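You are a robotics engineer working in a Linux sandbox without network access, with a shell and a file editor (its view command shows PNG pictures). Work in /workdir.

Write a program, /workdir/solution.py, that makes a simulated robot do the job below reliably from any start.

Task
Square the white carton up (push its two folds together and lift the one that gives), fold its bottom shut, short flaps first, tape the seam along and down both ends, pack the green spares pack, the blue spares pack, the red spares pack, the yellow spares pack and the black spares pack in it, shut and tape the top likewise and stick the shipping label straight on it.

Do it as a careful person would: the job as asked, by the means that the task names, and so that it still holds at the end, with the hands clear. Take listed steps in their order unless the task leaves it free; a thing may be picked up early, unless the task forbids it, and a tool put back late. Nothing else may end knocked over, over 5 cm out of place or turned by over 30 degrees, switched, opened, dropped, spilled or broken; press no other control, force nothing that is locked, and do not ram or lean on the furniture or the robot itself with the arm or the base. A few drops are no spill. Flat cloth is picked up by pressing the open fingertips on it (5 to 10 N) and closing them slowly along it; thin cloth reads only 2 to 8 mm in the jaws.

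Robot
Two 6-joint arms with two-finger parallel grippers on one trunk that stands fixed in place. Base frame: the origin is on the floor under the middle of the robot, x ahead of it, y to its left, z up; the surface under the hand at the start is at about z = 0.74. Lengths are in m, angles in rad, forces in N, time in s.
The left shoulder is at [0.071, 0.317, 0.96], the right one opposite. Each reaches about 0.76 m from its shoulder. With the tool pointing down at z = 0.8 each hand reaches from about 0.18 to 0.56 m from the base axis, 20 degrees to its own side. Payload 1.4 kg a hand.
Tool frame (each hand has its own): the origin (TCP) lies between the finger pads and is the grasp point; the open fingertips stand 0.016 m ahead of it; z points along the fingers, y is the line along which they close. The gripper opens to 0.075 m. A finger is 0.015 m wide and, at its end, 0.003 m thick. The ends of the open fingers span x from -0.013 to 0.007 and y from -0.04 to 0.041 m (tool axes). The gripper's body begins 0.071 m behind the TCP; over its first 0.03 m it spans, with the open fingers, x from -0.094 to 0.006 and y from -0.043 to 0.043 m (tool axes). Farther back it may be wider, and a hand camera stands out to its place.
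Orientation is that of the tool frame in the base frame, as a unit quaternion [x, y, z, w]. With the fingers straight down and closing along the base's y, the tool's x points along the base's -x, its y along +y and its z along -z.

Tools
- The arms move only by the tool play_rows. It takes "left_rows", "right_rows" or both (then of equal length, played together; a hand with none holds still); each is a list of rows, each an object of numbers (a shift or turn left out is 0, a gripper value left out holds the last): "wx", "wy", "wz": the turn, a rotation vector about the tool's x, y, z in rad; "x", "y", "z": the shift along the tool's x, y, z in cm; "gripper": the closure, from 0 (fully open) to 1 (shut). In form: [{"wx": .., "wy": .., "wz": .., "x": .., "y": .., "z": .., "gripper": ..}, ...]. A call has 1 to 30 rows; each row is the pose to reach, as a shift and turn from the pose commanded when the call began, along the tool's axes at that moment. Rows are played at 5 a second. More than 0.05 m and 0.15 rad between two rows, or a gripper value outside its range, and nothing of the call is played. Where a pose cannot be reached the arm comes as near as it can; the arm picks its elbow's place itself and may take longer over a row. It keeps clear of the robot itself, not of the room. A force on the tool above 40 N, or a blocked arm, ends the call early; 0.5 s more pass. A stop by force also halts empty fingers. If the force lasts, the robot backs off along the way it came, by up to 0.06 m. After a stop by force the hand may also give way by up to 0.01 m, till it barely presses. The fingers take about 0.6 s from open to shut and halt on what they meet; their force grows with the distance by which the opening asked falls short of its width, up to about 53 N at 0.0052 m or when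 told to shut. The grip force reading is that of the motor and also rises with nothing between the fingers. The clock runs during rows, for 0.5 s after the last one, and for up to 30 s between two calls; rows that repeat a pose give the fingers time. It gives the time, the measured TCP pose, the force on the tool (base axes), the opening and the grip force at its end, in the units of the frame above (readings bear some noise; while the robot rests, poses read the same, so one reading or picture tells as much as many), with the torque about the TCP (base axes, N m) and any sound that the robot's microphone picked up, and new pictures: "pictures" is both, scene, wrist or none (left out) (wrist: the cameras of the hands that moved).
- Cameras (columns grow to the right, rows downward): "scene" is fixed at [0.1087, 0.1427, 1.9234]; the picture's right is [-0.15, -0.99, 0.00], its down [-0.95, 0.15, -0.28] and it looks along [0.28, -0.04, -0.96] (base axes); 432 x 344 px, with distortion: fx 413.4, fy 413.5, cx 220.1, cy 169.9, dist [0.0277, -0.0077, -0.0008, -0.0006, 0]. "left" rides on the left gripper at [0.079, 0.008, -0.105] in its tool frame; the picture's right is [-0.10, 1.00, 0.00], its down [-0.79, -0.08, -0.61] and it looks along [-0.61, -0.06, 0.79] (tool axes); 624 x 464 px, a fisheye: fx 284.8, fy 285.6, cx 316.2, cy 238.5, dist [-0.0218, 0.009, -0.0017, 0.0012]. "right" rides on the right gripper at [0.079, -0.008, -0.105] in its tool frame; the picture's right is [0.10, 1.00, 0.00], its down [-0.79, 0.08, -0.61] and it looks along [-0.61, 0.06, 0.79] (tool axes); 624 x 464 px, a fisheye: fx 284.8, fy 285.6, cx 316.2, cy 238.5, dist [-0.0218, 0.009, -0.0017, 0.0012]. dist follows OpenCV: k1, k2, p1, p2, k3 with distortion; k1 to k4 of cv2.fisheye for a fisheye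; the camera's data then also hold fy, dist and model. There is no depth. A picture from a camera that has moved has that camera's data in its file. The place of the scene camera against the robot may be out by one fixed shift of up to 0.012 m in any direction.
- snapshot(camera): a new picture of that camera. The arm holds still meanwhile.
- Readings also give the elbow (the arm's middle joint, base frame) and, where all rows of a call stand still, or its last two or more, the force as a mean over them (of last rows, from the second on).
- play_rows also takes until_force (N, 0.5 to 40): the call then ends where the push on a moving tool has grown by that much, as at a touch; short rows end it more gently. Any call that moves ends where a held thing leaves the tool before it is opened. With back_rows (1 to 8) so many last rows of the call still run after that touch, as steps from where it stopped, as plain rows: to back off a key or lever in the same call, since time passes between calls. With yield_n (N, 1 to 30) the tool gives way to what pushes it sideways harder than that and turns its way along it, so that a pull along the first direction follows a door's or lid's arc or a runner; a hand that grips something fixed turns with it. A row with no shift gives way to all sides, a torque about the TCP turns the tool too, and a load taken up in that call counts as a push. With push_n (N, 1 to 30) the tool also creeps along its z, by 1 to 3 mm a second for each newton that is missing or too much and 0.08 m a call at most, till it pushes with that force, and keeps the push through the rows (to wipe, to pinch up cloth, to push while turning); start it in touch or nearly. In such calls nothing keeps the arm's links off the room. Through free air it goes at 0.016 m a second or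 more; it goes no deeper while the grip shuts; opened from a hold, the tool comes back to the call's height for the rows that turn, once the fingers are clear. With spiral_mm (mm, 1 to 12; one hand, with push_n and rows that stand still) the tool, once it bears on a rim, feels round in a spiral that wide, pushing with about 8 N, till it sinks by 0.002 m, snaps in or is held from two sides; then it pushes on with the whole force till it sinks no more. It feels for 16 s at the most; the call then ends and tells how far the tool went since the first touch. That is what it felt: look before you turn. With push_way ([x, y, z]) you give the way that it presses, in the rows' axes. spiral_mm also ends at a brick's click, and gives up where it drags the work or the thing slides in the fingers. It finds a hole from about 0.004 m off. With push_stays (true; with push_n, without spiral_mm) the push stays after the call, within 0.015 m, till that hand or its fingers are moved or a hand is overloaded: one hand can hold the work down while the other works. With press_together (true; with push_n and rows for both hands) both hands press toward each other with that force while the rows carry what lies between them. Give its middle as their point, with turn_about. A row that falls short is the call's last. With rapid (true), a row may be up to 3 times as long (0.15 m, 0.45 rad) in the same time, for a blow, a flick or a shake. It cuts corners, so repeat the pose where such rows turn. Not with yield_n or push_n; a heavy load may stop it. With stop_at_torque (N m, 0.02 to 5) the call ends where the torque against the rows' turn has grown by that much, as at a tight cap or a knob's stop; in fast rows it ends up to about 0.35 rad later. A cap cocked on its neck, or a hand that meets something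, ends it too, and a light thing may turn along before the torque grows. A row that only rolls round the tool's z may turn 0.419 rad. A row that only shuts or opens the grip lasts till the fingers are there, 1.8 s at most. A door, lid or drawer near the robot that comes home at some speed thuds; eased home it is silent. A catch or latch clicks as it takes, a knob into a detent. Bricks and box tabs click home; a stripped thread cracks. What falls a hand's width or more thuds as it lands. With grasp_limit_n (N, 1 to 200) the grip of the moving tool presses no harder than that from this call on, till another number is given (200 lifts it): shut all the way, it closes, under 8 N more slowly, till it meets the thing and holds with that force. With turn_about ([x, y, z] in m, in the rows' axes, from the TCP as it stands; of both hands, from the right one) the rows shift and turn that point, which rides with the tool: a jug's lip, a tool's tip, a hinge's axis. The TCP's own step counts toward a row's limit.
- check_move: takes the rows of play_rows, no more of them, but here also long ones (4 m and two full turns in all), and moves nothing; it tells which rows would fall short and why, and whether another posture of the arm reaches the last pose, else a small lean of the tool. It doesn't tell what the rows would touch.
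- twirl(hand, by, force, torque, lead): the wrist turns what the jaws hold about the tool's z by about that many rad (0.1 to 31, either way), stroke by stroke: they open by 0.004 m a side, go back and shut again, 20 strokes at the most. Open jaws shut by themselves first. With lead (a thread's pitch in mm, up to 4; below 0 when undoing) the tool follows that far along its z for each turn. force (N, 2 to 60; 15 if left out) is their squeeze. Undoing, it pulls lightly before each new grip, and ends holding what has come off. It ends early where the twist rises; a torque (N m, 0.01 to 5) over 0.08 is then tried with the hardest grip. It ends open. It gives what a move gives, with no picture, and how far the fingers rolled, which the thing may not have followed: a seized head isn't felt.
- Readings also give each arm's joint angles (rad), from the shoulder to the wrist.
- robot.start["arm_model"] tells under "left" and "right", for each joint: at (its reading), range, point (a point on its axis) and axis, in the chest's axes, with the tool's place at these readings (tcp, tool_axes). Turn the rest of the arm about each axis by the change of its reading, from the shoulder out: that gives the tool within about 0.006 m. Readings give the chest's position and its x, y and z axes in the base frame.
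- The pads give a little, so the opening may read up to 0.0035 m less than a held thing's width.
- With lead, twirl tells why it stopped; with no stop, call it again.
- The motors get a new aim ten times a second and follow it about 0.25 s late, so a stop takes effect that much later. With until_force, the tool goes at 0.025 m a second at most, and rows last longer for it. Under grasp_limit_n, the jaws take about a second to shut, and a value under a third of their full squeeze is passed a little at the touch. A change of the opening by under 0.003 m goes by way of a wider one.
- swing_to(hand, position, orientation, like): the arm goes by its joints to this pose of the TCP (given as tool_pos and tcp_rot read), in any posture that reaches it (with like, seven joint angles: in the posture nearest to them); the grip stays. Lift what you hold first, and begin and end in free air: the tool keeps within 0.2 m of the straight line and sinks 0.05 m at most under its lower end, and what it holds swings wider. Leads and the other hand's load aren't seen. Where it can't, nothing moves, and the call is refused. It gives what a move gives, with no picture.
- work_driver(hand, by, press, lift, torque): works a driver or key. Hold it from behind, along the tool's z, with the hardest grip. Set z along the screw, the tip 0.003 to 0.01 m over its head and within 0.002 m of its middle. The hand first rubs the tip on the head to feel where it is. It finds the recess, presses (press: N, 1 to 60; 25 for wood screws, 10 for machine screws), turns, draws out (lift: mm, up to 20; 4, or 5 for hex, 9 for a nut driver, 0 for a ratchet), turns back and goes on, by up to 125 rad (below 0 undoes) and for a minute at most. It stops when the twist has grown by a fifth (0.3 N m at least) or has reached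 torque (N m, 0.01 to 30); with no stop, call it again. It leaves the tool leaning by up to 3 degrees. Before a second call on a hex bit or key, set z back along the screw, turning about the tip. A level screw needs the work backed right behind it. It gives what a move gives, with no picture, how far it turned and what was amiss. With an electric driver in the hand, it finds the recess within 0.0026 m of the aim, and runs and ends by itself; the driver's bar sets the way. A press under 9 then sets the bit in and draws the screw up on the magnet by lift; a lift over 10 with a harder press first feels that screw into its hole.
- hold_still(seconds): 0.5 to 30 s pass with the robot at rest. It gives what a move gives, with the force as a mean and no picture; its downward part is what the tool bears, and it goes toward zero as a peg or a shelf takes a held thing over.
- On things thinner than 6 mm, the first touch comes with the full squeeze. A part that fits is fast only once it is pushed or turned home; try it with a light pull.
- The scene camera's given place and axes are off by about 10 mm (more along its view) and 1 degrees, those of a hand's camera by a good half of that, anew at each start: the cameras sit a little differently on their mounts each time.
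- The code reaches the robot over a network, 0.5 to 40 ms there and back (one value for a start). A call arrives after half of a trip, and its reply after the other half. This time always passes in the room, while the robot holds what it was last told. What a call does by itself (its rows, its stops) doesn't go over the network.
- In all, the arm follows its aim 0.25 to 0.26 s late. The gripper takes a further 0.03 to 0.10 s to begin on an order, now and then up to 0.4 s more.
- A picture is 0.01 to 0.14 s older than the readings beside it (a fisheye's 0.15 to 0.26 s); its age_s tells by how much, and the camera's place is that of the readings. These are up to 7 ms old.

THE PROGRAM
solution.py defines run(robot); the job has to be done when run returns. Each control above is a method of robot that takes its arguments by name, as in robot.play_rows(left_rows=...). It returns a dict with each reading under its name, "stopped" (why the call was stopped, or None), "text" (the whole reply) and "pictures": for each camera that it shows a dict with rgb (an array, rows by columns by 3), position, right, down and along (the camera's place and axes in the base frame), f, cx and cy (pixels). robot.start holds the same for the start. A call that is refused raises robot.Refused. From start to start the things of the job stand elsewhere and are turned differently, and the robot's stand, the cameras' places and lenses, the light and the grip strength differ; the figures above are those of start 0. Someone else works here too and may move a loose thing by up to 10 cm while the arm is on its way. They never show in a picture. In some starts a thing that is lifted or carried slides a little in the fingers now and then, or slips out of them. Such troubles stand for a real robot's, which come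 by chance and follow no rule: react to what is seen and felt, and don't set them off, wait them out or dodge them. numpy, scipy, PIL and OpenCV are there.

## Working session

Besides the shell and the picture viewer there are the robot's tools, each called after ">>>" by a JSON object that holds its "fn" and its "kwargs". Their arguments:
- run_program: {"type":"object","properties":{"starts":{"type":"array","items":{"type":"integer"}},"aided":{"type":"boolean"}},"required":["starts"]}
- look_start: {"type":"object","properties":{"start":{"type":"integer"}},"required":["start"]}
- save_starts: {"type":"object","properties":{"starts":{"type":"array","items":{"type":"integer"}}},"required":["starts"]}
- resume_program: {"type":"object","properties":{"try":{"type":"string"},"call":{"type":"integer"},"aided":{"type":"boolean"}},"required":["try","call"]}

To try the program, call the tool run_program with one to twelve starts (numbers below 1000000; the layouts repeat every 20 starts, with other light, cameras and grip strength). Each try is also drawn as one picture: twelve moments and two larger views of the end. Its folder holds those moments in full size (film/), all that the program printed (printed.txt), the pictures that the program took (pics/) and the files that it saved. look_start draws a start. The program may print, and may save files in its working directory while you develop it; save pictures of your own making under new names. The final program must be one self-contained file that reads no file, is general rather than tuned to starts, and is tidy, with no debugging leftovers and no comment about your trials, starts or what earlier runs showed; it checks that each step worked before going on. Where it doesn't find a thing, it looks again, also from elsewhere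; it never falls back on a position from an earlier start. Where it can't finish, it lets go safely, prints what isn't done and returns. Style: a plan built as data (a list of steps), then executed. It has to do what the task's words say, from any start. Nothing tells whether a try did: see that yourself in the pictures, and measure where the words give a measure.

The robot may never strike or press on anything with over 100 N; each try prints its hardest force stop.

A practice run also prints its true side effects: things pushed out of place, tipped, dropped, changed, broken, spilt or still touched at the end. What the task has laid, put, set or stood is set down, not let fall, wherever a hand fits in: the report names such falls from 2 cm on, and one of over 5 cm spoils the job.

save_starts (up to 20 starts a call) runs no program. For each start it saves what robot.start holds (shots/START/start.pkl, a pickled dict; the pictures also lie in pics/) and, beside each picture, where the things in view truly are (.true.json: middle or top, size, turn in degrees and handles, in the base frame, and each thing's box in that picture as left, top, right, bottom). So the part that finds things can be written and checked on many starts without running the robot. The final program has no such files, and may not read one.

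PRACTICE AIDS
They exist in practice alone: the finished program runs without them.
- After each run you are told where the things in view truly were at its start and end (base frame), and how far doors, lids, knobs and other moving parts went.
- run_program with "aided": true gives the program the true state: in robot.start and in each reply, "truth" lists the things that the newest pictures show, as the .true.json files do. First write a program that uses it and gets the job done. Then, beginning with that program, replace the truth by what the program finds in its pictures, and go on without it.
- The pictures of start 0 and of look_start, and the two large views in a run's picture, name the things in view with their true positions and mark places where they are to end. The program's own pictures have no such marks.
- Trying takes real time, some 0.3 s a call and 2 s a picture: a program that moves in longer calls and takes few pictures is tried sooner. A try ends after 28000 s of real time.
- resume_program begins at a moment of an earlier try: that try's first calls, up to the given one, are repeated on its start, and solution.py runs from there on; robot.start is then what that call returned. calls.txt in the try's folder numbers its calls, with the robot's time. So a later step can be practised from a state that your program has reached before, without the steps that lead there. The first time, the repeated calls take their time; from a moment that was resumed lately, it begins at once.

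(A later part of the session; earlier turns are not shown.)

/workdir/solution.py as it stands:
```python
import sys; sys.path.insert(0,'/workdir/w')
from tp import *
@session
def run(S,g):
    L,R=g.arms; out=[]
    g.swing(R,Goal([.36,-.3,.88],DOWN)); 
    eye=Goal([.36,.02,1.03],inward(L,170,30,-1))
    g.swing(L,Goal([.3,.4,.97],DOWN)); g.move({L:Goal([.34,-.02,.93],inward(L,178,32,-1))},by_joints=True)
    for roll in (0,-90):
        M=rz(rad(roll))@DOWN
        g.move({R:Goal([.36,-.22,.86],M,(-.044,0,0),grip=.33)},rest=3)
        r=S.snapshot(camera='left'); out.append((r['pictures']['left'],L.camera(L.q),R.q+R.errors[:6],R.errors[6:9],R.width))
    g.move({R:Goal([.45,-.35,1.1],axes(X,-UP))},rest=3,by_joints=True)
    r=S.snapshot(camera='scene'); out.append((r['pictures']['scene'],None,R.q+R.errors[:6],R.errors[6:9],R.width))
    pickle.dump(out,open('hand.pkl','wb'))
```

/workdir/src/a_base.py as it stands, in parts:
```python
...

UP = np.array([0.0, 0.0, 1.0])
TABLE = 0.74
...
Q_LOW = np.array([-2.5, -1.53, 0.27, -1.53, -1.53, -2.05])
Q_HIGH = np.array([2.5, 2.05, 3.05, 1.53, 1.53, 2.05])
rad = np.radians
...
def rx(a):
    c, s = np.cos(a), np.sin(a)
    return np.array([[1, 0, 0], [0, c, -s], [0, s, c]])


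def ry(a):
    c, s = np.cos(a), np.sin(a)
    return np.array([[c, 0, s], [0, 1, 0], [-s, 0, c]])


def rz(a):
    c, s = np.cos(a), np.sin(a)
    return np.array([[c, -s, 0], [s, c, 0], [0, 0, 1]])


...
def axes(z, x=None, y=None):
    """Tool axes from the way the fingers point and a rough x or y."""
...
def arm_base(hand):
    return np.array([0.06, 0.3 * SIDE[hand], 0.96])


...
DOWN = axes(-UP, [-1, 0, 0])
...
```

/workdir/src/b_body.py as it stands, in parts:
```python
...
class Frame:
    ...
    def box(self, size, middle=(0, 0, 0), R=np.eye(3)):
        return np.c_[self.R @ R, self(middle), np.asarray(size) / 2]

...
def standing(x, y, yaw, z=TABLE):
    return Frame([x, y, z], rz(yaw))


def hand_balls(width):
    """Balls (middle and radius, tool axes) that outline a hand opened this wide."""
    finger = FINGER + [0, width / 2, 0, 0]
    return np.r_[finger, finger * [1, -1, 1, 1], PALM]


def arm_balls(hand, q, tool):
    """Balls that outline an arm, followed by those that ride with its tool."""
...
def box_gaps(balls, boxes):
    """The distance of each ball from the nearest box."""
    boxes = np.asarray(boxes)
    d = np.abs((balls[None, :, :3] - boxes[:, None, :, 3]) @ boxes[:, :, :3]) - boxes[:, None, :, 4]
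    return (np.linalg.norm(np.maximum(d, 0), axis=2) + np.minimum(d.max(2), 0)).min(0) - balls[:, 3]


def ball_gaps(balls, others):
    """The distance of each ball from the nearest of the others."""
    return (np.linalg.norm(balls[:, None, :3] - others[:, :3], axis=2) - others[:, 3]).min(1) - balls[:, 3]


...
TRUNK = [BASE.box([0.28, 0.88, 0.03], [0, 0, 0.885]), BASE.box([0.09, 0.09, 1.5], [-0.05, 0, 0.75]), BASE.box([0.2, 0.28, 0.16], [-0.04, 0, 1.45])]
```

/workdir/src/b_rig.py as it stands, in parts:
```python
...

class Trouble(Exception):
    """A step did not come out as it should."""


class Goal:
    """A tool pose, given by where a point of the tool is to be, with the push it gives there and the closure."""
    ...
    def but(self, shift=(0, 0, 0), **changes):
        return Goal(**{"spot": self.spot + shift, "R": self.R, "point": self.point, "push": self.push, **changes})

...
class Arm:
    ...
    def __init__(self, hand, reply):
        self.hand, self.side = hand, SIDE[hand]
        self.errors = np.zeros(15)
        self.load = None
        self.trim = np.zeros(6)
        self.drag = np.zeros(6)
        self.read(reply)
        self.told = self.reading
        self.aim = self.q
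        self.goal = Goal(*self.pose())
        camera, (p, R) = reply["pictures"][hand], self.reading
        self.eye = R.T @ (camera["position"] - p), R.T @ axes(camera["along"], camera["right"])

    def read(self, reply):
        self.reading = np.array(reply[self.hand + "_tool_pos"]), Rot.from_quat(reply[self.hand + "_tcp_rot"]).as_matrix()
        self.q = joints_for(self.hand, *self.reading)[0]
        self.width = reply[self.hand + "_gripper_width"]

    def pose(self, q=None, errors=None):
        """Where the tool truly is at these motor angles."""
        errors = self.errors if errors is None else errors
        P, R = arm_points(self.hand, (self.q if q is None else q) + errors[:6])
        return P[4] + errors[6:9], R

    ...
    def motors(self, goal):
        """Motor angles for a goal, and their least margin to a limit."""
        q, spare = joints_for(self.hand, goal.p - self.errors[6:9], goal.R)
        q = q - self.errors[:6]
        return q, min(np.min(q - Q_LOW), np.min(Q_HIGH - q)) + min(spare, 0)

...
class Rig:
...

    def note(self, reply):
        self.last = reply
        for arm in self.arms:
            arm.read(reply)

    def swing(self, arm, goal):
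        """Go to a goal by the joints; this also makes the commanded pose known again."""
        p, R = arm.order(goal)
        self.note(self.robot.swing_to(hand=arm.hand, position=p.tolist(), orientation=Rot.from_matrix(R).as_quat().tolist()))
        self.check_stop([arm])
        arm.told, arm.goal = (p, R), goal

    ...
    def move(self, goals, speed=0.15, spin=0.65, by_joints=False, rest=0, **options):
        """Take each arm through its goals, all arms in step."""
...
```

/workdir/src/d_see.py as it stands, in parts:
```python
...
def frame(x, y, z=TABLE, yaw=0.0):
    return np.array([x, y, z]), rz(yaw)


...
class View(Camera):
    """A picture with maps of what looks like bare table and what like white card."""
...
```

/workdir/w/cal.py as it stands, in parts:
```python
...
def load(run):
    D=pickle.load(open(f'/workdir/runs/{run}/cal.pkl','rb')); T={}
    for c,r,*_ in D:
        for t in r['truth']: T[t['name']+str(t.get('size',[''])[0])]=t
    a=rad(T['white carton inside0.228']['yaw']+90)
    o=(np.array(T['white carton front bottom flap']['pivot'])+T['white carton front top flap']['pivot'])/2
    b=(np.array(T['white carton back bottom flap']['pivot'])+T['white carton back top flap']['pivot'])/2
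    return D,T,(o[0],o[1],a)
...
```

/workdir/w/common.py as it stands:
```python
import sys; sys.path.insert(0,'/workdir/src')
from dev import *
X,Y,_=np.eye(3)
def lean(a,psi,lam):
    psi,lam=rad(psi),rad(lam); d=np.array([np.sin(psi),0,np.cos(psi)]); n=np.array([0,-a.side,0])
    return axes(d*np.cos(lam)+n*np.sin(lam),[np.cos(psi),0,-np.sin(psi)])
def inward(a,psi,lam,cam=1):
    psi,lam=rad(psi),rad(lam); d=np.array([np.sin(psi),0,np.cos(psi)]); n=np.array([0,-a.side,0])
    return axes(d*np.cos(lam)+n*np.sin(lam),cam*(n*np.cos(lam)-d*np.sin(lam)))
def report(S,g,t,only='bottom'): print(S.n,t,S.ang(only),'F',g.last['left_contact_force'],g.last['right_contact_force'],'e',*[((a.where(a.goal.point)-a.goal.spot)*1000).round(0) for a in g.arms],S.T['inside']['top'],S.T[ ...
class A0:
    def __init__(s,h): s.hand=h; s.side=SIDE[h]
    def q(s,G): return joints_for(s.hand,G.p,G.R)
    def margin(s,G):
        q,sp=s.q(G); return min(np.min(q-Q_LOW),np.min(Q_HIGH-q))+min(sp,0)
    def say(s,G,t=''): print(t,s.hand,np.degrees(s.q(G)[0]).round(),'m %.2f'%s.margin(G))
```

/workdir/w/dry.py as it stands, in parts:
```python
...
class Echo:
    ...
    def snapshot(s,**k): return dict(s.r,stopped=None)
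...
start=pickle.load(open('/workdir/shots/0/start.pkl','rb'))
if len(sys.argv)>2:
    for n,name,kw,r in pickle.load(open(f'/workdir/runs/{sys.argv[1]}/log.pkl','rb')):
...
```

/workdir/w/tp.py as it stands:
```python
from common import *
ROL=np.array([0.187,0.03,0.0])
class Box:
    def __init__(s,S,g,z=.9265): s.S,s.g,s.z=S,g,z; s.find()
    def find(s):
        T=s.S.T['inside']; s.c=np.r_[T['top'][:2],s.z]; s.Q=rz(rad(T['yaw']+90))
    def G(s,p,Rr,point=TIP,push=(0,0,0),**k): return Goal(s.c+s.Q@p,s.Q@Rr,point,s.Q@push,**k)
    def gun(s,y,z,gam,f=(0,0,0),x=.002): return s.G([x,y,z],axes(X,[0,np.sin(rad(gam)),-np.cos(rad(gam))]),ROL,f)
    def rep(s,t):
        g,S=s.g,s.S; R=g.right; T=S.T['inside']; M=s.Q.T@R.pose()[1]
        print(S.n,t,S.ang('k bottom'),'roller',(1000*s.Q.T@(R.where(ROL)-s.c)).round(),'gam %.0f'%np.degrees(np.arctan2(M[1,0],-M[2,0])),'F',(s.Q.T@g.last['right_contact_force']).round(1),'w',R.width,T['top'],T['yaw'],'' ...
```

View /workdir/w/all.png

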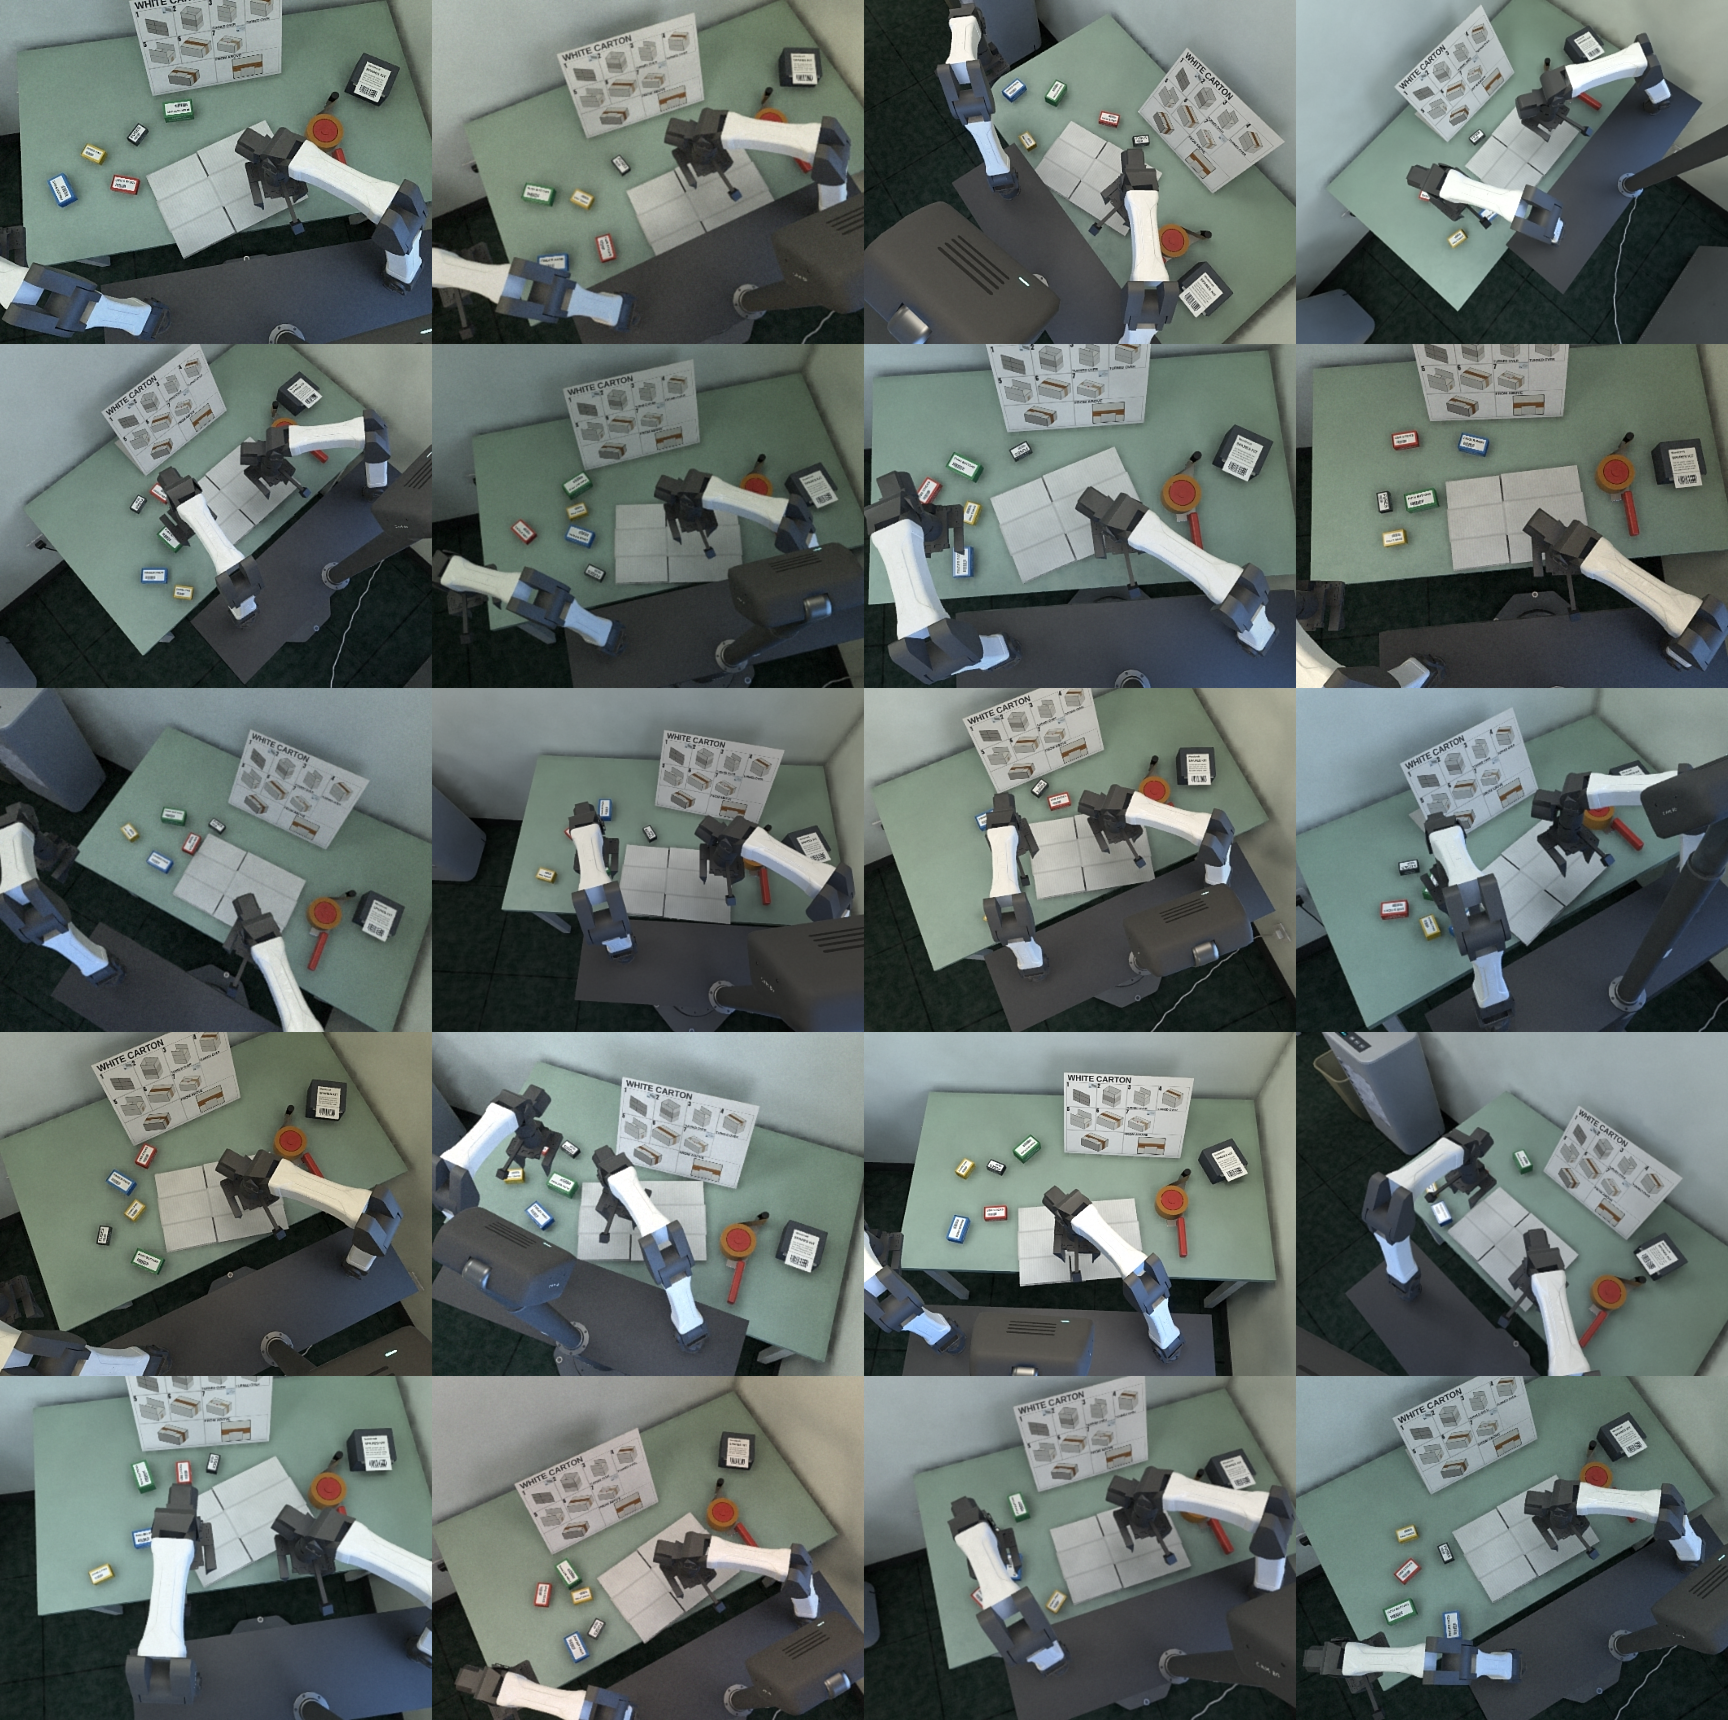

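```bash
cd /workdir; cat runs/017_start0/solution.py | head -40; cat > /tmp/t.py <<'E'
import sys,pickle; sys.path[:0]=['/workdir/src','/workdir/w']
from d_see import *
np.set_printoptions(precision=2,suppress=True,linewidth=200)
for st in (0,7,12,19):
    D=pickle.load(open(f'/workdir/runs/017_start{st}/cal.pkl','rb'))
    for cam in ('scene','left','right'):
        T=np.array([View(r['pictures'][c]).table_colour for c,r,*_ in D if c==cam])
        print(st,cam,np.exp(T.mean(0)).round(),'sd light %.3f'%T[:,1].std(),'sd green %.3f'%(T@[-.6,1,-.4]).std(),'sd warm %.3f'%(T@[1,0,-1]).std())
print({k:v for k,v in D[1][1]['pictures'][D[1][0]].items() if k!='rgb'})
for t in D[0][1]['truth']: print(t)
E
python3 /tmp/t.py | cut -c1-330
```

```text
import sys; sys.path.insert(0,'/workdir/src')
from dev import *
@session
def run(S,g):
    rng=np.random.default_rng(1); D=[]
    g.swing('right',[0.3,-0.4,0.98],DOWN); g.swing('left',[0.3,0.4,0.98],DOWN)
    r=S.snapshot(camera='scene'); D.append(('scene',r,None,None))
    C=np.array(S.T['white carton']['centre']) if 'white carton' in S.T else np.array([.4,.15,.74])
    def sample(h):
        s=SIDE[h]
        while 1:
            q=rng.uniform(Q_LOW+.15,Q_HIGH-.15); q[0]=-s*rng.uniform(-.5,.8)
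            P,R=arm_points(h,q); p=P[-1]; c=p+R@[.079,0,-.105]; a=R@[-.61,0,.79]
            if min(p[2],c[2],P[3][2])<.92 or p[2]>1.15 or min(p[0],c[0],P[3][0])<.24 or p[0]>.55 or min(p[1]*s,c[1]*s,P[3][1]*s)<.1 or p[1]*s>.5: continue
            if a@unit(C+[.05,.1*s,0]-c)>.85: return p,R
    for k in range(18):
        P={}
        for h in SIDE:
            while 1:
                P[h]=g.arc(h,g.aim[h],sample(h))
                if all(p[2]>.9 and p[1]*SIDE[h]>.1 and .22<p[0]<.58 for p,R in P[h]) and len(P[h])<16: break
        g.play(P); first=g.last
        g.play({h:[g.aim[h]] for h in SIDE})
        for h in SIDE: D.append((h,S.snapshot(camera=h),g.aim[h],(first,g.last)))
    pickle.dump(D,open('cal.pkl','wb'))
0 scene [118. 141. 130.] sd light 0.000 sd green 0.000 sd warm 0.000
0 left [132. 154. 144.] sd light 0.045 sd green 0.003 sd warm 0.006
0 right [119. 136. 121.] sd light 0.048 sd green 0.006 sd warm 0.011
7 scene [105. 120. 107.] sd light 0.000 sd green 0.000 sd warm 0.000
7 left [111. 132. 122.] sd light 0.063 sd green 0.005 sd warm 0.006
7 right [114. 127. 108.] sd light 0.064 sd green 0.008 sd warm 0.017
12 scene [112. 126. 107.] sd light 0.000 sd green 0.000 sd warm 0.000
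12 left [116. 131. 117.] sd light 0.052 sd green 0.003 sd warm 0.008
12 right [119. 135. 119.] sd light 0.066 sd green 0.005 sd warm 0.012
19 scene [104. 129. 121.] sd light 0.000 sd green 0.000 sd warm 0.000
19 left [104. 126. 118.] sd light 0.056 sd green 0.004 sd warm 0.009
19 right [103. 127. 119.] sd light 0.045 sd green 0.008 sd warm 0.014
{'position': array([0.29, 0.35, 1.09]), 'right': array([ 0.78,  0.62, -0.01]), 'down': array([ 0.34, -0.42,  0.84]), 'along': array([ 0.52, -0.66, -0.54]), 'f': 284.8, 'cx': 316.2, 'cy': 238.5, 'fy': 285.6, 'dist': array([-0.02,  0.01, -0.  ,  0.  ]), 'model': 'fisheye', 'age_s': 0.191}
{'name': 'white carton', 'centre': [0.4, 0.14, 0.742], 'size': [0.24, 0.101, 0.004], 'yaw': -90.0, 'tilt': 0, 'foot_top_z': [0.74, 0.743], 'n': 3}
{'name': 'spares pack', 'centre': [0.382, 0.518, 0.76], 'size': [0.09, 0.052, 0.04], 'yaw': -97.0, 'tilt': 0, 'foot_top_z': [0.74, 0.78], 'n': 3}
{'name': 'white carton inside', 'top': [0.355, 0.14, 0.828], 'size': [0.228, 0.158], 'yaw': -90.0, 'n': 3}
{'name': 'spares pack', 'centre': [0.264, 0.4, 0.756], 'size': [0.085, 0.05, 0.032], 'yaw': -23.0, 'tilt': 0, 'foot_top_z': [0.74, 0.772], 'n': 3}
{'name': 'spares pack', 'centre': [0.488, 0.441, 0.753], 'size': [0.075, 0.045, 0.026], 'yaw': -74.0, 'tilt': 0, 'foot_top_z': [0.74, 0.766], 'n': 3}
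{'name': 'spares pack', 'centre': [0.598, 0.386, 0.755], 'size': [0.062, 0.04, 0.03], 'yaw': 80.0, 'tilt': 0, 'foot_top_z': [0.74, 0.77], 'n': 3}
{'name': 'spares pack', 'centre': [0.48, 0.308, 0.752], 'size': [0.06, 0.036, 0.024], 'yaw': 174.0, 'tilt': 0, 'foot_top_z': [0.74, 0.764], 'n': 3}
{'name': 'shipping label', 'centre': [0.505, -0.405, 0.815], 'size': [0.076, 0.114, 0.0], 'yaw': -90.0, 'tilt': 0, 'foot_top_z': [0.814, 0.816], 'n': 3}
{'name': 'red tape gun', 'centre': [0.413, -0.256, 0.769], 'size': [0.307, 0.125, 0.058], 'yaw': 2.0, 'tilt': 0, 'foot_top_z': [0.74, 0.798], 'handles': [[0.321, -0.277, 0.769]], 'n': 3}
{'name': 'label feeder', 'centre': [0.531, -0.405, 0.777], 'size': [0.12, 0.118, 0.075], 'yaw': -90.0, 'tilt': 0, 'foot_top_z': [0.74, 0.815], 'n': 3}
{'name': 'white carton left bottom flap', 'centre': [0.31, 0.175, 0.749], 'handles': [[0.275, 0.148, 0.75]], 'moves': 'turns', 'axis': [0.0, -1.0, 0.03], 'pivot': [0.353, 0.175, 0.749], 'now': 0.0, 'shut_open': [90.0, 0.0], 'n': 3}
{'name': 'white carton left wall', 'centre': [0.4, 0.175, 0.749], 'moves': 'turns', 'axis': [-1.0, 0.0, 0.0], 'pivot': [0.4, 0.09, 0.75], 'now': 2.0, 'shut_open': [90.0, 0.0], 'n': 3}
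{'name': 'white carton front bottom flap', 'centre': [0.306, 0.14, 0.742], 'handles': [[0.271, 0.179, 0.742]], 'moves': 'turns', 'axis': [0.0, 1.0, 0.0], 'pivot': [0.349, 0.14, 0.742], 'now': 0.0, 'shut_open': [90.0, 0.0], 'n': 3}
{'name': 'white carton left top flap', 'centre': [0.49, 0.175, 0.749], 'handles': [[0.525, 0.175, 0.749]], 'moves': 'turns', 'axis': [0.0, 1.0, -0.03], 'pivot': [0.447, 0.175, 0.749], 'now': 0.0, 'shut_open': [90.0, 0.0], 'n': 3}
{'name': 'white carton front top flap', 'centre': [0.494, 0.14, 0.742], 'handles': [[0.529, 0.14, 0.742]], 'moves': 'turns', 'axis': [0.0, -1.0, 0.0], 'pivot': [0.451, 0.14, 0.742], 'now': 0.0, 'shut_open': [90.0, 0.0], 'n': 3}
{'name': 'white carton back bottom flap', 'centre': [0.306, -0.03, 0.752], 'handles': [[0.271, -0.069, 0.752]], 'moves': 'turns', 'axis': [0.0, -1.0, 0.0], 'pivot': [0.349, -0.03, 0.752], 'now': 0.0, 'shut_open': [90.0, 0.0], 'n': 3}
```

```bash
cd /workdir; cp -r src /workdir/w/src_old; cat > src/e_world.py <<'E'
from b_body import *

HALF_WIDTH, HALF_LENGTH, HALF_DEPTH, FLAP, SKIN = 0.087, 0.122, 0.0505, 0.085, 0.002
HALF_TUBE = HALF_DEPTH + FLAP
LEFT_FOLD, RIGHT_FOLD = 0.1178, -0.286
PACKS = {"green": (0.09, 0.052, 0.04), "blue": (0.085, 0.05, 0.032), "red": (0.075, 0.045, 0.026),
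         "yellow": (0.062, 0.04, 0.03), "black": (0.06, 0.036, 0.024)}


def block(size, middle=(0, 0, 0)):
    """The eight corners of a box."""
    return (np.indices((2, 2, 2)).reshape(3, -1).T - 0.5) * size + middle


def resting(size, x=0.0, y=0.0):
    return block(size, (x, y, size[2] / 2))


class Thing:
    """Something on the table: convex parts, given by their corners, and where it stands."""

    def __init__(self, parts, frame):
        self.parts, self.frame = parts, frame

    def boxes(self):
        return [self.frame.box(np.ptp(part, axis=0), (part.max(0) + part.min(0)) / 2) for part in self.parts]


FLAT = np.array([[x, y, z] for x in (-HALF_TUBE, HALF_TUBE) for y, z in
                 [(LEFT_FOLD, 0), (LEFT_FOLD, 0.0078), (-0.05, 0.0137), (RIGHT_FOLD, 0.0137), (RIGHT_FOLD, 0.006), (-0.12, 0)]])
UNSEEN = Thing([resting((1.0, 2.0, 0.08), 0.6), resting((0.5, 2.0, 0.32), 0.79), block((2.0, 0.2, 2.0), (0.5, -0.62, 0))], standing(0, 0, 0))
E
cat > src/f_plan.py <<'E'
from b_rig import *
from e_world import *
from itertools import product
from scipy.sparse.csgraph import dijkstra

LEVER = np.array([0.45, 0.45, 0.35, 0.25, 0.2, 0.12])
ROOMY = 0.025
FINGERS, PALM_END = slice(12, 32), 44


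class Planner:
    """Finds poses and ways that are within reach and clear of the robot and of the things on the table."""

    def __init__(self, rig, things):
        self.rig, self.things = rig, things
        self.dice = np.random.default_rng(0)

    def outline(self, arm, q, width=None, burden=None):
        tool = np.r_[hand_balls(arm.width if width is None else width), arm.burden if burden is None else burden]
        return arm_balls(arm.hand, q + arm.errors[:6], tool) + [*arm.errors[6:9], 0]

    def posed(self, arm, goal=None, **shape):
        return self.outline(arm, arm.motors(goal or arm.goal)[0], **shape)

    def gauge(self, arm, touch=(), things=None, partner=None, **shape):
        """A function that gives the arm's least gap at given motor angles; fingers and load may touch the named things."""
        things = self.things if things is None else things
        hard = np.array(TRUNK + [box for name, thing in things.items() if name not in touch for box in thing.boxes()])
        soft = np.array([box for name in touch if name in things for box in things[name].boxes()])
        if partner is None:
            partner = self.posed(self.rig.other(arm))

        def gap(q):
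            balls = self.outline(arm, q, **shape)
            body = np.delete(balls[:PALM_END], FINGERS, 0)[2:]
            above = balls[:, 2] - balls[:, 3] - TABLE
            least = min(box_gaps(balls[2:], hard).min(), above.min() + (ROOMY if touch else 0), above[FINGERS.stop:PALM_END].min(),
                        ball_gaps(balls[FINGERS.start:], balls[:7]).min() + 0.01)
            if len(soft):
                least = min(least, box_gaps(body, soft).min())
            return min(least, ball_gaps(balls, partner).min()) if len(partner) else least
        return gap

    def rate(self, arm, goals, gap, beat=-1.0):
        """The least room, in metres, that these goals leave to joint limits and obstacles."""
        least, angles = ROOMY, []
        for goal in goals:
            q, margin = arm.motors(goal)
            least = min(least, 0.15 * margin)
            if least <= beat:
                return least
            angles.append(q)
        for q in angles:
            least = min(least, gap(q))
            if least <= beat:
                break
        return least

    def best(self, arm, options, goals_for, beat=-1.0, **scene):
        """The room left by the option whose goals leave the most, and that option; earlier ones are preferred."""
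        gap, choice = self.gauge(arm, **scene), None
        for option in options:
            room = self.rate(arm, goals_for(*option), gap, beat + 0.001)
            if room > beat + 0.001:
                beat, choice = room, option
                if room >= ROOMY - 0.001:
                    break
        return beat, choice

    def choose(self, arm, what, options, goals_for, **scene):
        room, choice = self.best(arm, options, goals_for, -0.008, **scene)
        if choice is None:
            raise Trouble(f"the {arm.hand} hand has no room to {what}")
        return choice

    def route(self, arm, goal, **scene):
        """Goals that take the arm by its joints to a goal, round whatever is in the way."""
        gap = self.gauge(arm, width=max(arm.width, opening(goal.grip)) if goal.grip is not None else None, **scene)
        ends = np.array([arm.motors(arm.goal)[0], arm.motors(goal)[0]])
        slack = np.array([gap(q) for q in ends])

        def free(q):
            return gap(q) > min(ROOMY, *(slack + 0.1 * np.linalg.norm((ends - q) * LEVER, axis=1))) - 0.004

        def passable(a, b):
            steps = np.linspace(a, b, 3 + int(np.linalg.norm((b - a) * LEVER) / 0.02))[1:-1]
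            return all(map(free, steps[self.dice.permutation(len(steps))]))

        nodes, verdicts = list(ends), {}
        for count in (0, 40, 80, 160):
            for _ in range(count):
                end = (arm.goal, goal)[self.dice.integers(2)]
                q = arm.motors(end.but(UP * self.dice.uniform(0, 0.2) - end.R[:, 2] * self.dice.uniform(0, 0.08) + self.dice.normal(0, 0.03, 3)))[0]
                q = q + self.dice.integers(2) * (self.dice.random(6) * (ends[self.dice.integers(2)] - q) + self.dice.normal(0, count / 300, 6))
                q = np.clip(q, Q_LOW + 0.03, Q_HIGH - 0.03)
                if free(q) and np.allclose(arm.motors(Goal(*arm.pose(q)))[0], q):
                    nodes.append(q)
            cost = np.linalg.norm((np.array(nodes)[:, None] - nodes) * LEVER, axis=2) + 0.02
            while True:
                for (i, j), verdict in verdicts.items():
                    cost[i, j] = cost[j, i] = cost[i, j] * verdict
                before = dijkstra(cost, indices=1, return_predecessors=True)[1]
                if before[0] < 0:
                    break
                path = [0]
                while path[-1] != 1:
                    leg = tuple(sorted((path[-1], before[path[-1]])))
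                    if leg not in verdicts:
                        verdicts[leg] = passable(nodes[leg[0]], nodes[leg[1]])
                    if not verdicts[leg]:
                        break
                    path.append(before[path[-1]])
                else:
                    return [Goal(*arm.pose(nodes[k])) for k in path[1:-1]] + [goal]
        raise Trouble(f"the {arm.hand} hand finds no clear way to {goal.spot.round(3)}")

    def go(self, goals, rest=0, speed=0.22, **scene):
        """Take the arms to their goals through free air: together if that is clear, else one after the other."""
        pace = dict(speed=speed, spin=0.72, by_joints=True, rest=rest)
        if len(goals) == 2:
            ways = {arm: self.route(arm, goal, partner=(), **scene) for arm, goal in goals.items()}
            legs = max(map(len, ways.values()))
            tracks = []
            for arm, way in ways.items():
                angles = [arm.motors(goal)[0] for goal in [arm.goal] + way + way[-1:] * (legs - len(way))]
                tracks.append([self.outline(arm, q) for a, b in zip(angles, angles[1:]) for q in np.linspace(a, b, 16)])
            gaps = [ball_gaps(*pair).min() for pair in zip(*tracks)]
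            if min(gaps) > min(ROOMY, gaps[0], gaps[-1]) - 0.002:
                return self.rig.move(ways, **pace)
            if ball_gaps(tracks[0][-1], tracks[1][0]).min() < ball_gaps(tracks[0][0], tracks[1][-1]).min():
                goals = dict(reversed(goals.items()))
        for arm, goal in goals.items():
            self.rig.move({arm: self.route(arm, goal, **scene)}, **pace)

    def viewpoint(self, arm, target, distance, slope, swing, roll=0):
        """The goal that has the hand's camera look at a target, which shows a little above the fingers."""
        x, y = (target - arm_base(arm.hand))[:2]
        sight = rz(np.arctan2(y, x) - arm.side * rad(swing)) @ ry(rad(slope)) @ axes(X, -Y) @ rz(arm.side * rad(roll))
        return Goal(target - sight[:, 2] * distance, sight @ rx(-0.25) @ arm.eye[1].T, arm.eye[0])

    def varied_views(self, arm, target, count):
        """Clear viewpoints that differ as much as may be in the joints, in an order that is short to travel."""
        gap = self.gauge(arm)
        goals = [self.viewpoint(arm, target, *option) for option in product((0.34, 0.42), (42, 55, 70), (-30, 0, 30, 60), (-80, -40, 0, 40, 80))]
        goals = [goal for goal in goals if self.rate(arm, [goal], gap, 0.02) > 0.02]
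        angles = np.array([arm.motors(goal)[0] for goal in [arm.goal] + goals]) * [1, 1, 1, 1, 1.3, 0.8]
        apart = np.linalg.norm(angles[:, None] - angles, axis=2)
        chosen, tour = [0], [0]
        while len(chosen) <= count:
            chosen.append(np.argmax(apart[chosen].min(0)))
        while len(tour) < len(set(chosen)):
            tour.append(min(set(chosen) - set(tour), key=apart[tour[-1]].__getitem__))
        return [goals[k - 1] for k in tour[1:]]


def at_rest(arm):
    return Goal([0.27, 0.33 * arm.side, 0.99], rz(-arm.side * 0.8) @ DOWN)
E
python3 - <<'E'
import re
p='/workdir/src/a_base.py'; s=open(p).read()
s=s.replace('UP = np.array([0.0, 0.0, 1.0])','X, Y, UP = np.eye(3)')
open(p,'w').write(s)
p='/workdir/src/b_rig.py'; s=open(p).read()
s=s.replace('''        self.load = None
''','''        self.load, self.burden = None, NOTHING
''').replace('''

class Trouble''','''NOTHING = np.zeros((0, 4))
JAWS = 0.075


def opening(closure):
    return JAWS * (1 - closure)


def closure_for(width):
    return float(np.clip(1 - width / JAWS, 0, 1))


class Trouble''').replace('''    def note(self, reply):''','''    def other(self, arm):
        return self.right if arm is self.left else self.left

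    def note(self, reply):''')
open(p,'w').write(s)
E
head -20 src/b_rig.py
cat > solution.py <<'E'
import sys; sys.path.insert(0,'/workdir/w')
from common import *
from f_plan import *
@session
def run(S,g):
    D=[]
    for a in g.arms: a.errors=np.zeros(15); a.goal=Goal(*a.pose())
    def keep(c,r): D.append((c,r['pictures'][c],{a.hand:(a.q.copy(),a.width) for a in g.arms}))
    for c in('scene','left','right'): keep(c,S.start)
    P=Planner(g,{'unseen':UNSEEN})
    for a in g.arms: g.swing(a,a.goal.but(UP*.02))
    P.go({a:at_rest(a) for a in g.arms},rest=2)
    for c in('scene','left','right'): keep(c,S.snapshot(camera=c))
    T=S.T['inside']; F=standing(*((np.array(S.T['front bottom flap']['pivot'])+S.T['front top flap']['pivot'])/2)[:2],rad(T['yaw']+90))
    T0=copy.deepcopy(S.T)
    try:
        for a in g.arms:
            for G in P.varied_views(a,F([0,-.084+.04*a.side,0]),7):
                P.go({a:G},rest=2); keep(a.hand,S.snapshot(camera=a.hand))
            P.go({a:at_rest(a)})
        keep('scene',S.snapshot(camera='scene'))
    finally: pickle.dump((S.start,D,T0,S.T),open('cal.pkl','wb'))
E
time python3 w/dry.py
```

```text
from a_base import *

STIFFNESS = np.array([250.0, 250.0, 250.0, 12.0, 12.0, 10.0])
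STICTION = rad([0.08, 0.2, 0.2, 0.45, 0.55, 0.45])
NOTHING = np.zeros((0, 4))
JAWS = 0.075


def opening(closure):
    return JAWS * (1 - closure)


def closure_for(width):
    return float(np.clip(1 - width / JAWS, 0, 1))


class Trouble(Exception):
    """A step did not come out as it should."""


['run:57', 'run:14'] KeyError('inside')
real 0
sim seconds 3
(11, 'right') 0.13 [48. 24. 75. 80. -0. 47.] [ 0.273 -0.018  0.979]
(12, 'right') 0.13 [42. 21. 79. 80. -0. 37.] [ 0.287 -0.056  0.984]
real	0m0.418s
user	0m0.573s
sys	0m0.035s
```

```bash
cd /workdir; sed -i "s#^if len(sys.argv)>2:#import json; start['truth']=[t for c in('scene','left','right') for t in json.load(open(f'/workdir/shots/0/pics/000_{c}.true.json'))['things']]\nif len(sys.argv)>2:#" w/dry.py; time python3 w/dry.py
```

```text
real 0
sim seconds 51
(11, 'right') 0.13 [48. 24. 75. 80. -0. 47.] [ 0.273 -0.018  0.979]
(12, 'right') 0.13 [42. 21. 79. 80. -0. 37.] [ 0.287 -0.056  0.984]
real	0m0.799s
user	0m0.932s
sys	0m0.047s
```

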